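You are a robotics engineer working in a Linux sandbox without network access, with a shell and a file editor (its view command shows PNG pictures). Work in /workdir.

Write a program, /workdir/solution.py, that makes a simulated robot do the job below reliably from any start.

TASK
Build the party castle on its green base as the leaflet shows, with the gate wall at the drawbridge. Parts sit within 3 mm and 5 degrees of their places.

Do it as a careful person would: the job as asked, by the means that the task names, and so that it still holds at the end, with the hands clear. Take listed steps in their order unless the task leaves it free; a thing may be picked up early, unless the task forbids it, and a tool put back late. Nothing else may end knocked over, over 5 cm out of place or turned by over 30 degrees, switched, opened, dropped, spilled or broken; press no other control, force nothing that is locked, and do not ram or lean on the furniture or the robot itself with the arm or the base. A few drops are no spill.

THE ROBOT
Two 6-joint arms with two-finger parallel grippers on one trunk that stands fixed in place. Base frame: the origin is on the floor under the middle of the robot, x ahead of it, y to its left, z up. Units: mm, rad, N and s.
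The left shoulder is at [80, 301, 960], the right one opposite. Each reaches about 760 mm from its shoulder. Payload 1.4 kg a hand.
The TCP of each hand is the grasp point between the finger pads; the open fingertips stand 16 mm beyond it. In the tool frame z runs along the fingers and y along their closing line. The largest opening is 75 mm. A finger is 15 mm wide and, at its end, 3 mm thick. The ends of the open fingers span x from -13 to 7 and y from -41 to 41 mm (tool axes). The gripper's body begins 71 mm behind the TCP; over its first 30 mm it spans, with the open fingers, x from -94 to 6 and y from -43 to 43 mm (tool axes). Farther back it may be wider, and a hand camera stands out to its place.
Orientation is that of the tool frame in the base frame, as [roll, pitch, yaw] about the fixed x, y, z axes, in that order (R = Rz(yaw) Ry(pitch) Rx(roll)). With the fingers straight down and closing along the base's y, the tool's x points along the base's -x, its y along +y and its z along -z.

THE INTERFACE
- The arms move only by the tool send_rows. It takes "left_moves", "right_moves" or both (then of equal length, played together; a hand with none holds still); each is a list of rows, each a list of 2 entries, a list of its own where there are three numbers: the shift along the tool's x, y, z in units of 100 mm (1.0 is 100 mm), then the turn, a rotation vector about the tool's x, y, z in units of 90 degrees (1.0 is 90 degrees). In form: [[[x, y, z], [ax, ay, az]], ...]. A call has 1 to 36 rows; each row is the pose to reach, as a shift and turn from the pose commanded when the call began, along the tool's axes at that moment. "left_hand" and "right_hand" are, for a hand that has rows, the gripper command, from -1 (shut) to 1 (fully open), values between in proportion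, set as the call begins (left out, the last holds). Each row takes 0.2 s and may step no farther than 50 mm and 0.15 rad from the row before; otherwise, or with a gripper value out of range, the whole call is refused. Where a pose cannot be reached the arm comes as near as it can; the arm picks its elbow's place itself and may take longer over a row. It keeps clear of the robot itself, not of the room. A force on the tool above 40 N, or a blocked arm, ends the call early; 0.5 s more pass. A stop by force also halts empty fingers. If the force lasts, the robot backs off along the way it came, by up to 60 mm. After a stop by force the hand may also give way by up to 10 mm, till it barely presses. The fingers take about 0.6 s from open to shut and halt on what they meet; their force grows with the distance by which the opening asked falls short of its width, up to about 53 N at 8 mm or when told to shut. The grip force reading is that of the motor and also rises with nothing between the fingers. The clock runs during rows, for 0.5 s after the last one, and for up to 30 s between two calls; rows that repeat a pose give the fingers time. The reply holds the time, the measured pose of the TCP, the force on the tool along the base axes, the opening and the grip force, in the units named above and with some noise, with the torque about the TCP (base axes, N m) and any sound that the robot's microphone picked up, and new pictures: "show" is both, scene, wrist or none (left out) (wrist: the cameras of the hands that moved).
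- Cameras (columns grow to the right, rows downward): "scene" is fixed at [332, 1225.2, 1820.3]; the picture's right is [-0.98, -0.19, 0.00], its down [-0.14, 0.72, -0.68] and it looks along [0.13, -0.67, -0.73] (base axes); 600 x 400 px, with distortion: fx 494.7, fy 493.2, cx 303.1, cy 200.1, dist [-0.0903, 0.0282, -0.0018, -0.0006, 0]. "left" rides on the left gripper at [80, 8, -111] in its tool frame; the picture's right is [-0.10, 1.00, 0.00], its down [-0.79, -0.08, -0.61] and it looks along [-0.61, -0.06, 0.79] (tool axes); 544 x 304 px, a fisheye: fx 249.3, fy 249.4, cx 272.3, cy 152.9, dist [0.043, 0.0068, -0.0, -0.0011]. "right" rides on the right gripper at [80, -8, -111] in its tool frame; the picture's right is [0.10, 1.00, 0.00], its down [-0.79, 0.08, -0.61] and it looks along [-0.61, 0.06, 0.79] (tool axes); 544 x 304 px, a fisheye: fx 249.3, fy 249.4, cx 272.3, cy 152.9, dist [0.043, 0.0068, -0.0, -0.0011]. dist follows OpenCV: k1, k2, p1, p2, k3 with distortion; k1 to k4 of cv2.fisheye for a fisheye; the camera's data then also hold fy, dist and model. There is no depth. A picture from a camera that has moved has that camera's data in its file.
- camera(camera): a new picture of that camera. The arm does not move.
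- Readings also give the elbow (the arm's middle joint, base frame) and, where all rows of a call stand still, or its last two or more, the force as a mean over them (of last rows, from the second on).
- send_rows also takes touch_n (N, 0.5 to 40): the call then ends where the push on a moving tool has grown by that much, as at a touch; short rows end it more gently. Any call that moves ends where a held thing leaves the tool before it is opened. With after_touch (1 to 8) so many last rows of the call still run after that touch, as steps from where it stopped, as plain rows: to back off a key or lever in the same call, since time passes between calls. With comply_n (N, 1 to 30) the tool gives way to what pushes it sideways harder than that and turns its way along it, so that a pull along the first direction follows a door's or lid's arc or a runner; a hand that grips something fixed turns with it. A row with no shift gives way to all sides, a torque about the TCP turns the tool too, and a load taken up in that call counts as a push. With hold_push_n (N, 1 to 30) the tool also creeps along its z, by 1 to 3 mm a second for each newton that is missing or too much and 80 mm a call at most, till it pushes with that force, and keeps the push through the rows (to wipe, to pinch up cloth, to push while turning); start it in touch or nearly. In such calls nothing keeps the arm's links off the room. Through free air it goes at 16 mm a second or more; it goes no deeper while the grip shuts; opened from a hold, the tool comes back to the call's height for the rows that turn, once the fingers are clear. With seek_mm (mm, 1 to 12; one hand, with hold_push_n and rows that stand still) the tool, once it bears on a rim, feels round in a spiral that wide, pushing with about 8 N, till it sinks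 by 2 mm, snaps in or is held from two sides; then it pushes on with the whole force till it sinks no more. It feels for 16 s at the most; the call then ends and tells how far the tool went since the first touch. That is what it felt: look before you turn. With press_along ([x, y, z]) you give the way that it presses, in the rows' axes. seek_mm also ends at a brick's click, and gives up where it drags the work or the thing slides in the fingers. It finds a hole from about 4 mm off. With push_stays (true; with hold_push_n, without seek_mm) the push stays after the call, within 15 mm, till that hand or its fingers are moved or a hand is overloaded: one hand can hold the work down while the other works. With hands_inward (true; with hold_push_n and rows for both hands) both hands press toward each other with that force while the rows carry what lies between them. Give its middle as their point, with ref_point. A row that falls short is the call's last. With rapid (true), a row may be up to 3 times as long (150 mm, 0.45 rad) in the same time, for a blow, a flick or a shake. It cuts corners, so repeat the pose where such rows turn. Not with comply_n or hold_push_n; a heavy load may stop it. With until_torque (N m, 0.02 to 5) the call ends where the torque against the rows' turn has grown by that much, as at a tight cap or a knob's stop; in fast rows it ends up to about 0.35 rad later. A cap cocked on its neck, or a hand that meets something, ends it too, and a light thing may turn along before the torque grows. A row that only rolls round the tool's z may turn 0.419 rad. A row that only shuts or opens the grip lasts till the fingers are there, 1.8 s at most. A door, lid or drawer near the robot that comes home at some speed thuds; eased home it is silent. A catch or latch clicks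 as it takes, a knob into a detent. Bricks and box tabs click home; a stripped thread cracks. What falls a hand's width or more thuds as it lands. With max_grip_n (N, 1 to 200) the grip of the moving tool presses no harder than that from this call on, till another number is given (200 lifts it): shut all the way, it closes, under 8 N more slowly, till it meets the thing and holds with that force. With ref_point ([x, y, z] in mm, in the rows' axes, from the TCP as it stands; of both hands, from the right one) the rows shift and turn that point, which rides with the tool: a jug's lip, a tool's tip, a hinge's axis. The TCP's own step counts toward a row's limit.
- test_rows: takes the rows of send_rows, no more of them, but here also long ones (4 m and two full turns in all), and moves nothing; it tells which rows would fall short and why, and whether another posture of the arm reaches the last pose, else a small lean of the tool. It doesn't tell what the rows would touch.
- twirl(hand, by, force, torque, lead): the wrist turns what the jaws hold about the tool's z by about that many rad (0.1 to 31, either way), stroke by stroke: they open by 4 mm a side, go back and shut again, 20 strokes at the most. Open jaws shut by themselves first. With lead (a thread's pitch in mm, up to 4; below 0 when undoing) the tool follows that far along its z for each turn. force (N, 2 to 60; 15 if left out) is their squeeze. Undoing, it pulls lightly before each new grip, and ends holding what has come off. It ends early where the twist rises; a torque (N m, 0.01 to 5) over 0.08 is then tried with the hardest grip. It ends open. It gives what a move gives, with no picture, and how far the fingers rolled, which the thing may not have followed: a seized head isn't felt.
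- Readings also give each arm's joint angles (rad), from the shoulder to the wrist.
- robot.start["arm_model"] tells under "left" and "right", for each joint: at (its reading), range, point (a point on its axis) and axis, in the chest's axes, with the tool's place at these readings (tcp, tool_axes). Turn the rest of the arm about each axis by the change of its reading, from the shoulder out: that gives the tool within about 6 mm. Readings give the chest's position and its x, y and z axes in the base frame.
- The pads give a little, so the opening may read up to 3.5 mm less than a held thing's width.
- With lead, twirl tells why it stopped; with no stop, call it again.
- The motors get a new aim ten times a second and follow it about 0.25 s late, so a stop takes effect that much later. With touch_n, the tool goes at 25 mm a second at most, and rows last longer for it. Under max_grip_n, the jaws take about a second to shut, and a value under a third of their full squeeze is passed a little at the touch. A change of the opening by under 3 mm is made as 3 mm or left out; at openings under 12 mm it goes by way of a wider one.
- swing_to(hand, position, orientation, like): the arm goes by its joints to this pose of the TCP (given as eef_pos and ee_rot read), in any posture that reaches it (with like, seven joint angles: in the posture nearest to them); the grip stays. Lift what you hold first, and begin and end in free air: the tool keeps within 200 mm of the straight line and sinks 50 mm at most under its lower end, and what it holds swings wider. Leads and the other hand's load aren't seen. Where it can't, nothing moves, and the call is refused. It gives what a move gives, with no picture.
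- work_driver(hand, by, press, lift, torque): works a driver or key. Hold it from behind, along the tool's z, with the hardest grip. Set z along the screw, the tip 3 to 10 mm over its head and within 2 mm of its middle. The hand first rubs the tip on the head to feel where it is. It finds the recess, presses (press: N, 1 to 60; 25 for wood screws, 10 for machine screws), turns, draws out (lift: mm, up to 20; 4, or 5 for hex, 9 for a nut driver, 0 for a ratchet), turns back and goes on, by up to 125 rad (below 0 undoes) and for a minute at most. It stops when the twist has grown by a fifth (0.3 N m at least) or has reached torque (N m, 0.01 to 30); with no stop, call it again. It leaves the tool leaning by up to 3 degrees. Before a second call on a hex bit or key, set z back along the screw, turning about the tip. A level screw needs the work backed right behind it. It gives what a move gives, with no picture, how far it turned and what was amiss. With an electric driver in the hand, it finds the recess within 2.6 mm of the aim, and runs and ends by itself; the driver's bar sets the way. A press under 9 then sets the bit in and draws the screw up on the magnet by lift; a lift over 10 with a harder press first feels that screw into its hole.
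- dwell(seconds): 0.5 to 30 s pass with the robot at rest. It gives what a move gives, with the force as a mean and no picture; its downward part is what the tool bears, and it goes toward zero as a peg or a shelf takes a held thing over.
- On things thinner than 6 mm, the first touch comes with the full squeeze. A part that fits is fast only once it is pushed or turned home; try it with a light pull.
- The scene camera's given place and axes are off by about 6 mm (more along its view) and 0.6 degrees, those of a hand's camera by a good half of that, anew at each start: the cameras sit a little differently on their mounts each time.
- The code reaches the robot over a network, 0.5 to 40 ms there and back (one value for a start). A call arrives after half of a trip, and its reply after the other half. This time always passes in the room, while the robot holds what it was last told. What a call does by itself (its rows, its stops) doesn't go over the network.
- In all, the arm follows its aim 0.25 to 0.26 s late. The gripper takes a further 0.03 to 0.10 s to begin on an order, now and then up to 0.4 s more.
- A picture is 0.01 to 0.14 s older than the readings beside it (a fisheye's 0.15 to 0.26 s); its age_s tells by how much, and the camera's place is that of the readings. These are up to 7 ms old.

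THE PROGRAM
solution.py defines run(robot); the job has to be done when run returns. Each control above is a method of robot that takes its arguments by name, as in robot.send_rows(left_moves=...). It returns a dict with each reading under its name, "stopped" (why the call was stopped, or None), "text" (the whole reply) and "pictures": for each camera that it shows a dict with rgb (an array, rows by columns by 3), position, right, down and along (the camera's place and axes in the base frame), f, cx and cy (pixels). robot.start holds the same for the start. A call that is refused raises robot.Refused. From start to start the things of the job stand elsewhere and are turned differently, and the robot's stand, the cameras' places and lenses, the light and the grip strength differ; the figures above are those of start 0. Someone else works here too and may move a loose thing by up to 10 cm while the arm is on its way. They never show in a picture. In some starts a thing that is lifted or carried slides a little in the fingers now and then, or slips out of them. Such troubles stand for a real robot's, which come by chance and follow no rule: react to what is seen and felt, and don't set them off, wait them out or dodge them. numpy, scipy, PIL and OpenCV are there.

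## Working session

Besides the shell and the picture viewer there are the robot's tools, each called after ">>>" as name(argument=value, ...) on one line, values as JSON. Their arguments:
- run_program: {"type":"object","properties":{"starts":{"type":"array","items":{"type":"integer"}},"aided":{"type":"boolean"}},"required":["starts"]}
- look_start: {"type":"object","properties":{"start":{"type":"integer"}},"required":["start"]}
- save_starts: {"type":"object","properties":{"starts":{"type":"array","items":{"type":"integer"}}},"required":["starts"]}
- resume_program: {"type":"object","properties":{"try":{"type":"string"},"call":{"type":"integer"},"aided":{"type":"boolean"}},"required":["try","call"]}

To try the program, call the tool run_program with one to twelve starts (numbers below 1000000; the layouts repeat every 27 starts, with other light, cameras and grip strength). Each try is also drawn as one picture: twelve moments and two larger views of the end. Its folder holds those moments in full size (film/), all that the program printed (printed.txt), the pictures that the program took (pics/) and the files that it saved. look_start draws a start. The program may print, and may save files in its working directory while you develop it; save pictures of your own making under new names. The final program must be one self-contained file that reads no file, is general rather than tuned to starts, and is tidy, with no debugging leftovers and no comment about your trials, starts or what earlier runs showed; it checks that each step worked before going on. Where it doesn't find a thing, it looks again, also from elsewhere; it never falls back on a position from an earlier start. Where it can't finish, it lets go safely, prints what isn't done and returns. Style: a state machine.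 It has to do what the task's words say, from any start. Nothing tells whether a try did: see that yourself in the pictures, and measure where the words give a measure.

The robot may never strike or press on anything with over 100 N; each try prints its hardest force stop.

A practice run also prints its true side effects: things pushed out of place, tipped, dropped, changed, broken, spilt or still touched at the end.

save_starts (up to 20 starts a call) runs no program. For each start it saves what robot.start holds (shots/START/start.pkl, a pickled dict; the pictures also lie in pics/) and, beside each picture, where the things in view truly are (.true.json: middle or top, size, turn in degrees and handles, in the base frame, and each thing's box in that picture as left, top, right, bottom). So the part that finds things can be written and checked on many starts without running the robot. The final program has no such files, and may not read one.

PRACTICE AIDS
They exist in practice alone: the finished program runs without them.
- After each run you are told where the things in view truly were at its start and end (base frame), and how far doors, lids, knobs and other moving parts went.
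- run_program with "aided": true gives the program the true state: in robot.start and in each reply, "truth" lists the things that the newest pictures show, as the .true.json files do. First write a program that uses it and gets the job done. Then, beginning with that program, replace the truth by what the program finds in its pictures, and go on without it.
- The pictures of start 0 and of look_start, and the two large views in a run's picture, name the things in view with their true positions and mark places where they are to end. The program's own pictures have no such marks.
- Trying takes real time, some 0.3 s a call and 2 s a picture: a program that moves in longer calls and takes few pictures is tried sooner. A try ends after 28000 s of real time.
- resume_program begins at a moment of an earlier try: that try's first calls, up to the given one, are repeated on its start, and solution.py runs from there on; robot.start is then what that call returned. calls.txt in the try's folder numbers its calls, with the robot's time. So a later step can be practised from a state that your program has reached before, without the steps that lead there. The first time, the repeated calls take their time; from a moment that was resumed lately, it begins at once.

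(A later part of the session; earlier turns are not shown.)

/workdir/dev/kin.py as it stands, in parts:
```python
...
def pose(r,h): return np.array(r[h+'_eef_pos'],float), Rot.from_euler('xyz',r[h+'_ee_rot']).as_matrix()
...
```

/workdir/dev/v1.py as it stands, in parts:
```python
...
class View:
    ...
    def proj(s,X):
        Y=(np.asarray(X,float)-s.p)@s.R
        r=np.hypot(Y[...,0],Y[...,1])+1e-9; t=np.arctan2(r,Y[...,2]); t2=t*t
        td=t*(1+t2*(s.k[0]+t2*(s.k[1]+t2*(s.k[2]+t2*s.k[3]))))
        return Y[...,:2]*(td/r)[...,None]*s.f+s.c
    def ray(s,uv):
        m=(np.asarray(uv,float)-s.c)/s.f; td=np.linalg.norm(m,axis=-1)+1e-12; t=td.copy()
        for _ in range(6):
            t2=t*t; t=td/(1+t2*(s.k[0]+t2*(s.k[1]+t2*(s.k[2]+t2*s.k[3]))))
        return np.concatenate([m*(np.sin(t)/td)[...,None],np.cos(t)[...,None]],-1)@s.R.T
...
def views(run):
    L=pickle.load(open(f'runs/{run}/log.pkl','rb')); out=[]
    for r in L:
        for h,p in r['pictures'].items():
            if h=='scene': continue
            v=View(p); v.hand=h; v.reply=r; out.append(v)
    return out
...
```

View /workdir/viz/a.png

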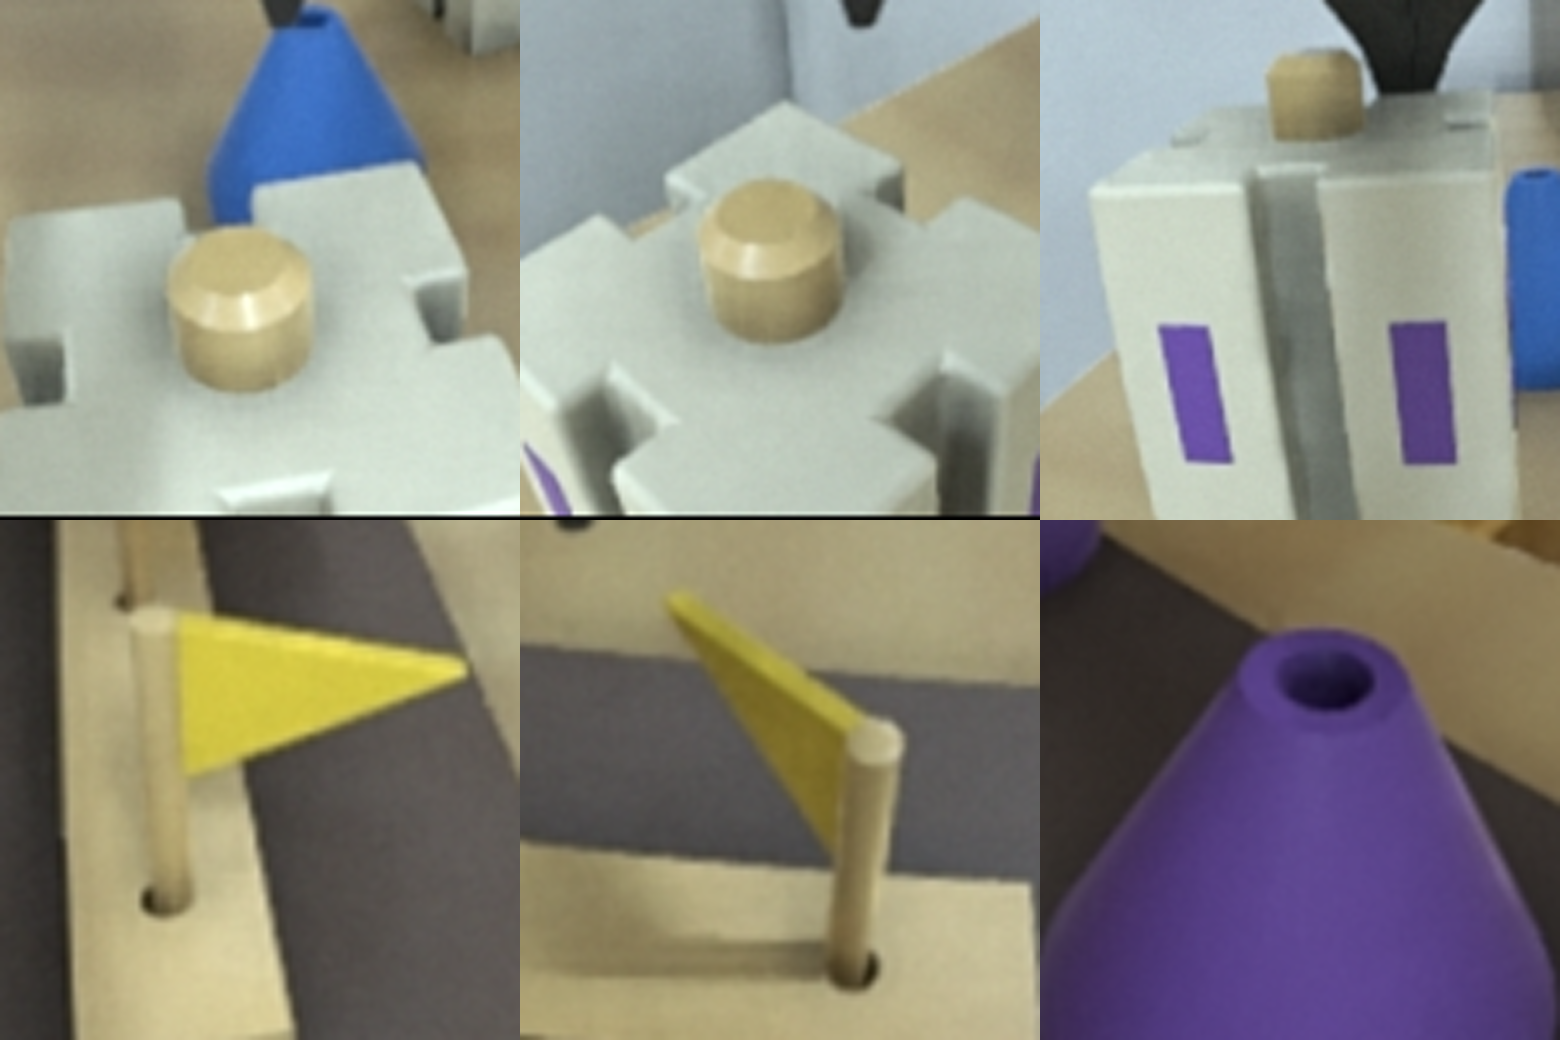

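```bash
cd /workdir; cat > dev/c1.py <<'E'
from v1 import *
import glob
ims=[]
for s in range(27):
    d=pickle.load(open(f'shots/{s}/start.pkl','rb'))
    for h in ('left','right'):
        im=d['pictures'][h]['rgb'][::-1,::-1].astype(float)
        g=im[5:25,200:340].reshape(-1,3).mean(0)
        v=View(d['pictures'][h])
        gx,gy=np.meshgrid(np.arange(300,700,5),np.arange(-400,650,5));uv=v.proj(np.stack([gx,gy,0*gx+730],-1).reshape(-1,3))
        ok=(uv>5).all(1)&(uv<[538,298]).all(1);c=v.rgb[uv[ok,1].astype(int),uv[ok,0].astype(int)].astype(float)+1
        rg,bg=np.log(c[:,0]/c[:,1]),np.log(c[:,2]/c[:,1]);gr,gb=np.log(g[0]/g[1]),np.log(g[2]/g[1])
        w=(bg-gb<-.2)&(bg-gb>-.7)&(rg-gr>.05)&(rg-gr<.4)&(c[:,1]>90)
        if s<14: print(s,h[0],'grip',g.round(),'%.3f %.3f'%(gr,gb),'wood',np.median(c[w],0),'%.3f %.3f'%(np.median(rg[w]),np.median(bg[w])),' diff %.3f %.3f'%(np.median(rg[w])-gr,np.median(bg[w])-gb),'noise %.1f'%(np.diff(im[8:20,250:290,1],axis=1).std()/1.41))
        if h=='left': ims.append(cv2.resize(im.astype(np.uint8),None,fx=.6,fy=.6,interpolation=cv2.INTER_AREA))
cv2.imwrite('viz/a.png',np.vstack([np.hstack(ims[i:i+5]) for i in range(0,25,5)])[:,:,::-1])
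for run in ('005_start0','009_start7'):
    G=np.array([v.rgb[::-1,::-1][5:25,200:340].reshape(-1,3).mean(0) for v in views(run) if v.hand=='left'])
    print(run,G[:,1].round(),np.log(G[:,0]/G[:,1]).std(),np.log(G[:,2]/G[:,1]).std())
E
python3 dev/c1.py
```

```text
0 l grip [51. 48. 47.] 0.061 -0.021 wood [162. 126.  84.] 0.249 -0.414  diff 0.188 -0.393 noise 1.2
0 r grip [38. 40. 41.] -0.047 0.026 wood [156. 135.  95.] 0.146 -0.349  diff 0.192 -0.375 noise 1.7
1 l grip [34. 33. 33.] 0.018 -0.007 wood [128. 102.  69.] 0.212 -0.390  diff 0.194 -0.383 noise 2.0
1 r grip [35. 34. 32.] 0.024 -0.073 wood [133. 112.  77.] 0.165 -0.371  diff 0.141 -0.298 noise 1.8
2 l grip [32. 31. 31.] 0.006 -0.019 wood [131. 107.  73.] 0.197 -0.372  diff 0.191 -0.353 noise 1.3
2 r grip [35. 35. 34.] -0.003 -0.045 wood [133. 112.  77.] 0.175 -0.372  diff 0.178 -0.327 noise 1.9
3 l grip [33. 32. 31.] 0.011 -0.029 wood [126. 106.  75.] 0.168 -0.335  diff 0.157 -0.305 noise 1.5
3 r grip [46. 45. 43.] 0.024 -0.033 wood [146. 123.  87.] 0.174 -0.336  diff 0.150 -0.303 noise 1.9
4 l grip [34. 35. 37.] -0.045 0.053 wood [148. 127.  92.] 0.147 -0.318  diff 0.192 -0.371 noise 0.8
4 r grip [43. 42. 44.] 0.019 0.040 wood [149. 124.  91.] 0.186 -0.319  diff 0.168 -0.359 noise 1.5
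5 l grip [28. 27. 29.] 0.015 0.049 wood [157. 129.  94.] 0.187 -0.320  diff 0.172 -0.369 noise 1.3
5 r grip [34. 34. 36.] -0.009 0.038 wood [158. 135.  98.] 0.161 -0.310  diff 0.170 -0.348 noise 1.9
6 l grip [44. 46. 49.] -0.038 0.065 wood [145. 124.  89.] 0.161 -0.325  diff 0.198 -0.390 noise 1.0
6 r grip [42. 42. 44.] -0.010 0.047 wood [138. 117.  84.] 0.171 -0.318  diff 0.181 -0.366 noise 0.8
7 l grip [46. 52. 56.] -0.120 0.085 wood [178. 167. 129.] 0.057 -0.259  diff 0.177 -0.344 noise 1.2
7 r grip [38. 41. 44.] -0.079 0.061 wood [167. 154. 119.] 0.083 -0.261  diff 0.163 -0.322 noise 0.9
8 l grip [46. 47. 49.] -0.020 0.034 wood [142. 120.  85.] 0.164 -0.338  diff 0.184 -0.372 noise 1.0
8 r grip [47. 46. 46.] 0.036 -0.000 wood [154. 128.  94.] 0.181 -0.318  diff 0.145 -0.318 noise 0.9
9 l grip [29. 29. 28.] 0.002 -0.015 wood [152. 128.  90.] 0.167 -0.351  diff 0.165 -0.336 noise 2.1
9 r grip [41. 40. 39.] 0.032 -0.023 wood [155. 130.  93.] 0.171 -0.339  diff 0.139 -0.316 noise 0.8
10 l grip [38. 40. 43.] -0.040 0.067 wood [144. 123.  90.] 0.145 -0.309  diff 0.185 -0.377 noise 1.2
10 r grip [49. 47. 47.] 0.040 0.001 wood [167. 138.  99.] 0.188 -0.331  diff 0.148 -0.332 noise 1.0
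11 l grip [47. 48. 51.] -0.032 0.048 wood [164. 144. 107.] 0.136 -0.298  diff 0.168 -0.346 noise 1.5
11 r grip [45. 44. 45.] 0.018 0.023 wood [157. 134. 100.] 0.161 -0.283  diff 0.142 -0.306 noise 2.0
12 l grip [63. 62. 64.] 0.003 0.031 wood [180. 150. 106.] 0.176 -0.338  diff 0.174 -0.369 noise 1.5
12 r grip [60. 59. 58.] 0.012 -0.015 wood [189. 161. 116.] 0.160 -0.324  diff 0.148 -0.309 noise 1.3
13 l grip [45. 44. 43.] 0.034 -0.013 wood [166. 137.  95.] 0.189 -0.354  diff 0.155 -0.341 noise 2.0
13 r grip [42. 41. 40.] 0.030 -0.024 wood [152. 129.  94.] 0.164 -0.315  diff 0.134 -0.291 noise 2.2
005_start0 [57. 49. 55. 46. 53. 53. 48. 44. 51. 49. 48. 43. 43. 44. 45. 38. 36. 45. 45. 43. 45.] 0.017917870960247283 0.025890730993131203
009_start7 [59. 51. 56. 49. 61. 56. 49. 53. 55. 57. 54.] 0.012692556816257252 0.02062690207588623
```

View /workdir/viz/a.png

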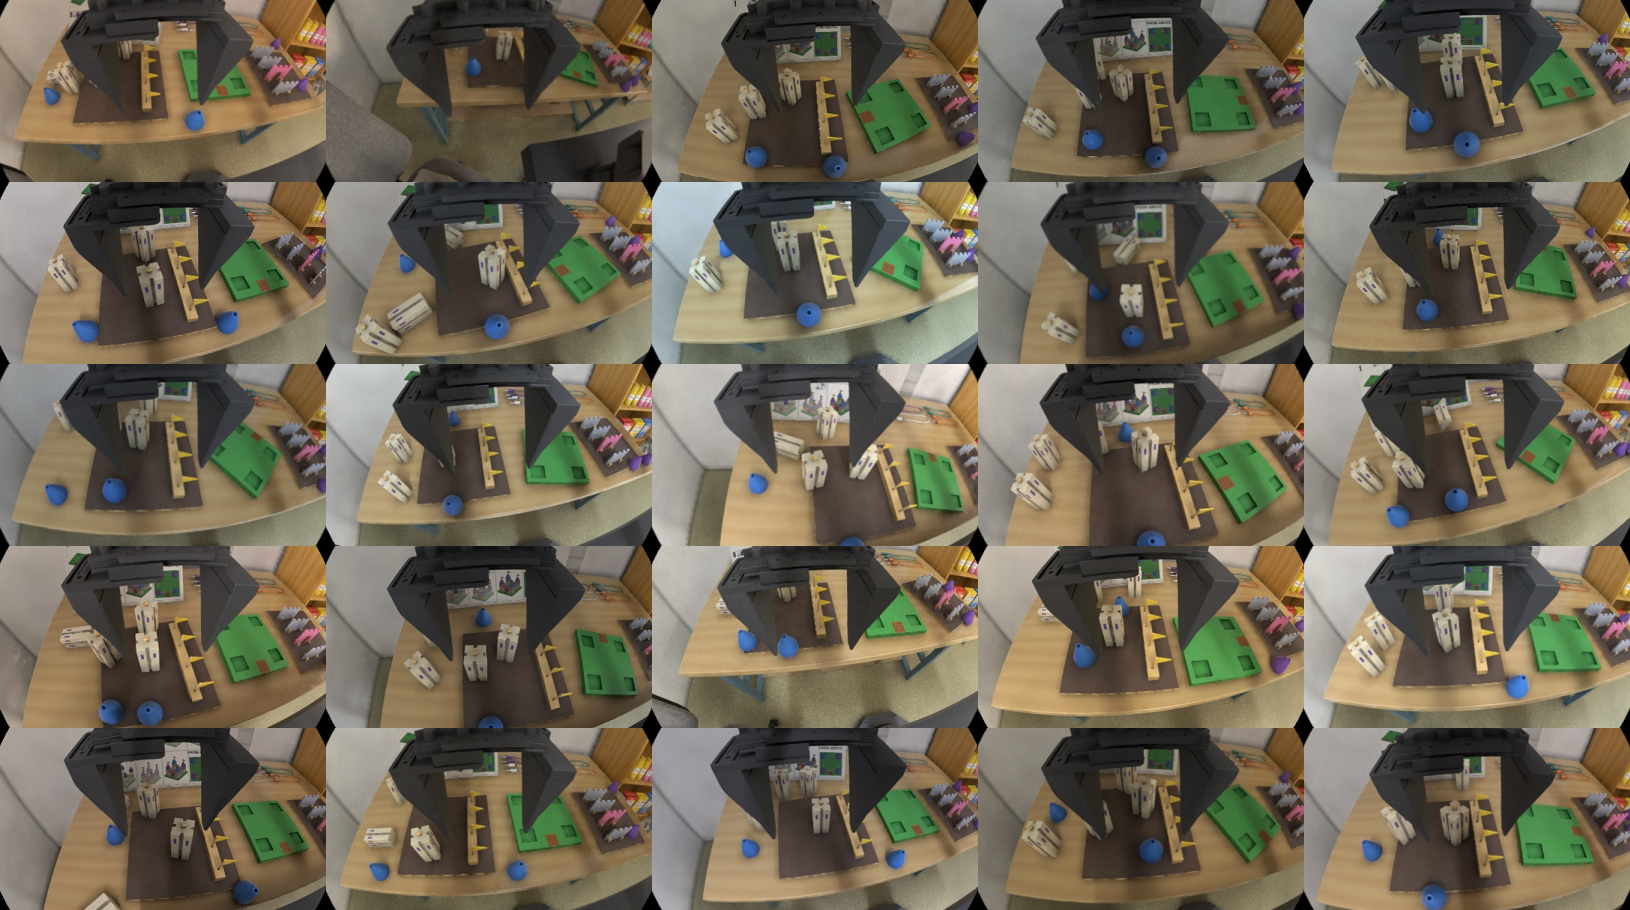

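```bash
cd /workdir; cat > dev/z1.py <<'E'
import cv2,numpy as np,sys
# gridded zoom: z1.py out scale gamma cols file:x0:y0:x1:y1 (flipped coords)
out=sys.argv[1];S=int(sys.argv[2]);g=float(sys.argv[3]);cols=int(sys.argv[4]);ims=[]
for a in sys.argv[5:]:
    f,*b=a.split(':');x0,y0,x1,y1=map(int,b)
    im=cv2.imread(f)[::-1,::-1][y0:y1,x0:x1]
    im=cv2.resize((255*(im/255.)**g).astype(np.uint8),None,fx=S,fy=S,interpolation=cv2.INTER_CUBIC)
    for x in range(-(-x0//20)*20,x1,20):
        cv2.putText(im,str(x),(int((x-x0+.5)*S)-12,im.shape[0]-3),0,.4,(0,0,255))
        for y in range(-(-y0//20)*20,y1,20): cv2.circle(im,(int((x-x0+.5)*S),int((y-y0+.5)*S)),1,(0,0,255),-1)
    for y in range(-(-y0//20)*20,y1,20): cv2.putText(im,str(y),(0,int((y-y0+.5)*S)+4),0,.4,(0,0,255))
    ims.append(im)
H=max(i.shape[0] for i in ims);W=max(i.shape[1] for i in ims)
ims=[cv2.copyMakeBorder(i,0,H-i.shape[0],0,W-i.shape[1],0) for i in ims]
while len(ims)%cols: ims.append(np.zeros_like(ims[0]))
cv2.imwrite(out,np.vstack([np.hstack(ims[i:i+cols]) for i in range(0,len(ims),cols)]))
E
P=runs/008_start3/pics; python3 dev/z1.py viz/a.png 4 .6 1 $P/002_left.png:85:0:435:195; python3 dev/z1.py viz/b.png 5 .6 2 $P/014_right.png:190:50:390:215 $P/021_right.png:210:50:340:175
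```

```text
(no output)
```

View /workdir/viz/a.png

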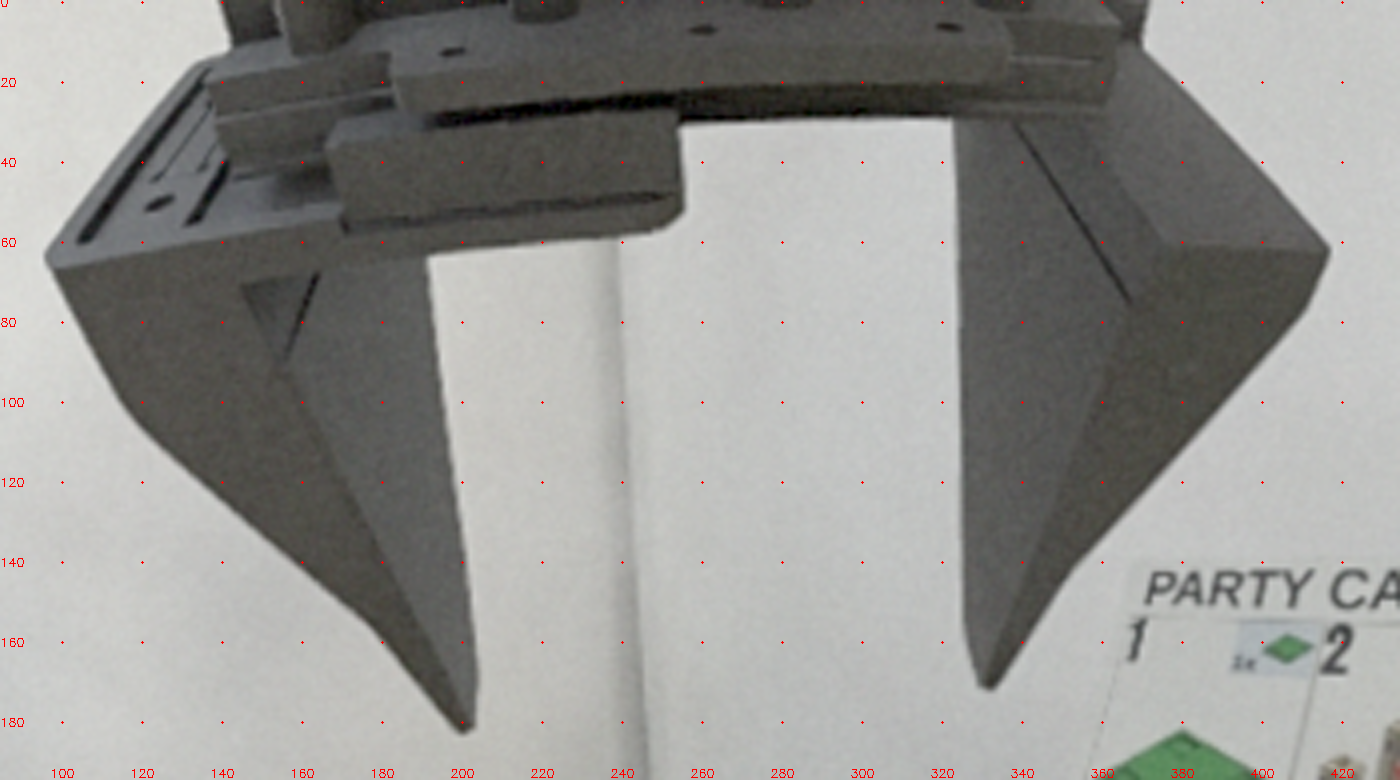

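View /workdir/viz/b.png

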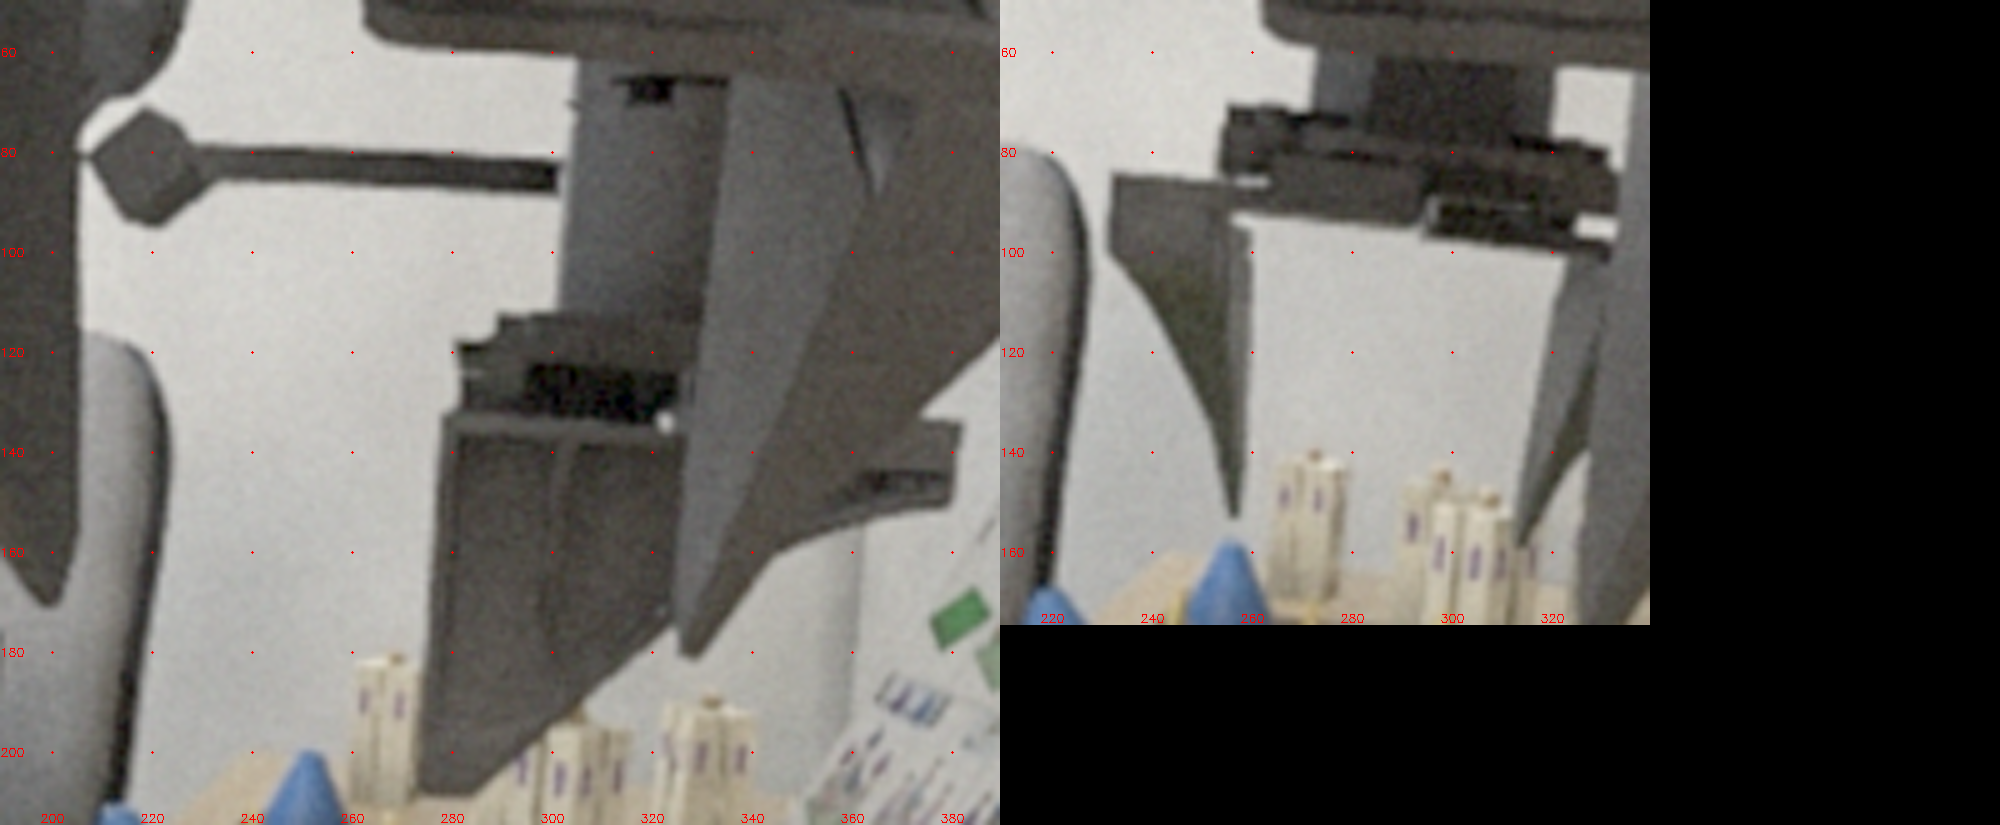

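```bash
cd /workdir; cat > dev/f3.py <<'E'
from v1 import *
V=[v for v in views('008_start3')]
for i,v in enumerate(V): print(i,v.hand,v.reply.get(v.hand+'_grip_width'))
v=V[0]
for v in V:
    if v.hand=='left' and v.reply.get('left_grip_width',0)>74: break
p,R=pose(v.reply,'left'); v.p=R.T@(v.p-p); v.R=R.T@v.R; print(v.p,v.R.T)
def hit(u,ax,val):
    d=v.ray(np.array([543-u[0],303-u[1]])); return v.p+d*(val-v.p[ax])/d[ax]
for n,u in dict(tipA=(202.5,182),farA=(204,167),far2A=(191.5,64),nearA=(156,90)).items(): print(n,hit(u,1,37.5),hit(u,0,6))
for n,u in dict(tipB=(329.5,171.5),farB=(325.5,157),far2B=(323,30),nearB=(367,76)).items(): print(n,hit(u,1,-37.5),hit(u,0,6))
for n,u in dict(tipoA=(198.5,182),kneeA=(178,157),outA=(117,103),baseA=(96,64),rack=(255,55),rack0=(168,65),tipoB=(333.5,171),kneeB=(352,141),outB=(411,77),baseB=(417,61)).items(): print(n,hit(u,0,6))
for n,u in dict(a=(136,14),b=(370,12)).items(): print(n,hit(u,2,-71))
E
python3 dev/f3.py
```

```text
0 left 75.0
1 left 50.0
2 left 25.0
3 left 0.0
4 right 75.0
5 right 75.0
6 right 75.0
7 right 75.0
8 right 75.0
9 right 50.0
10 right 25.0
11 right 0.0
[  81.99    8.7  -111.02] [[-0.1   1.   -0.  ]
 [-0.79 -0.08 -0.61]
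 [-0.61 -0.06  0.79]]
tipA [15.47 37.5  -2.38] [ 6.   41.6  13.09]
farA [ 5.43 37.5  -1.33] [ 6.   37.28 -2.15]
far2A [-25.31  37.5  -46.06] [  6.    29.1  -65.01]
nearA [ 22.45  37.5  -67.57] [  6.    45.46 -55.57]
tipB [ -0.02 -37.5   22.89] [  6.   -34.11  13.06]
farB [-11.74 -37.5   22.91] [  6.   -28.75  -2.44]
far2B [-59.37 -37.5  -44.49] [  6.   -16.13 -75.25]
nearB [  5.71 -37.5  -55.62] [  6.   -37.32 -55.83]
tipoA [ 6.   43.96 12.8 ]
kneeA [  6.    48.74 -12.66]
outA [  6.    64.6  -51.92]
baseA [  6.    65.   -71.47]
rack [  6.     6.71 -66.33]
rack0 [  6.    37.58 -65.84]
tipoB [  6.   -36.62  12.94]
kneeB [  6.   -41.06 -14.76]
outB [  6.   -58.91 -55.78]
baseB [  6.   -58.5  -64.03]
a [-41.52  64.67 -71.  ]
b [-25.31 -48.27 -71.  ]
```

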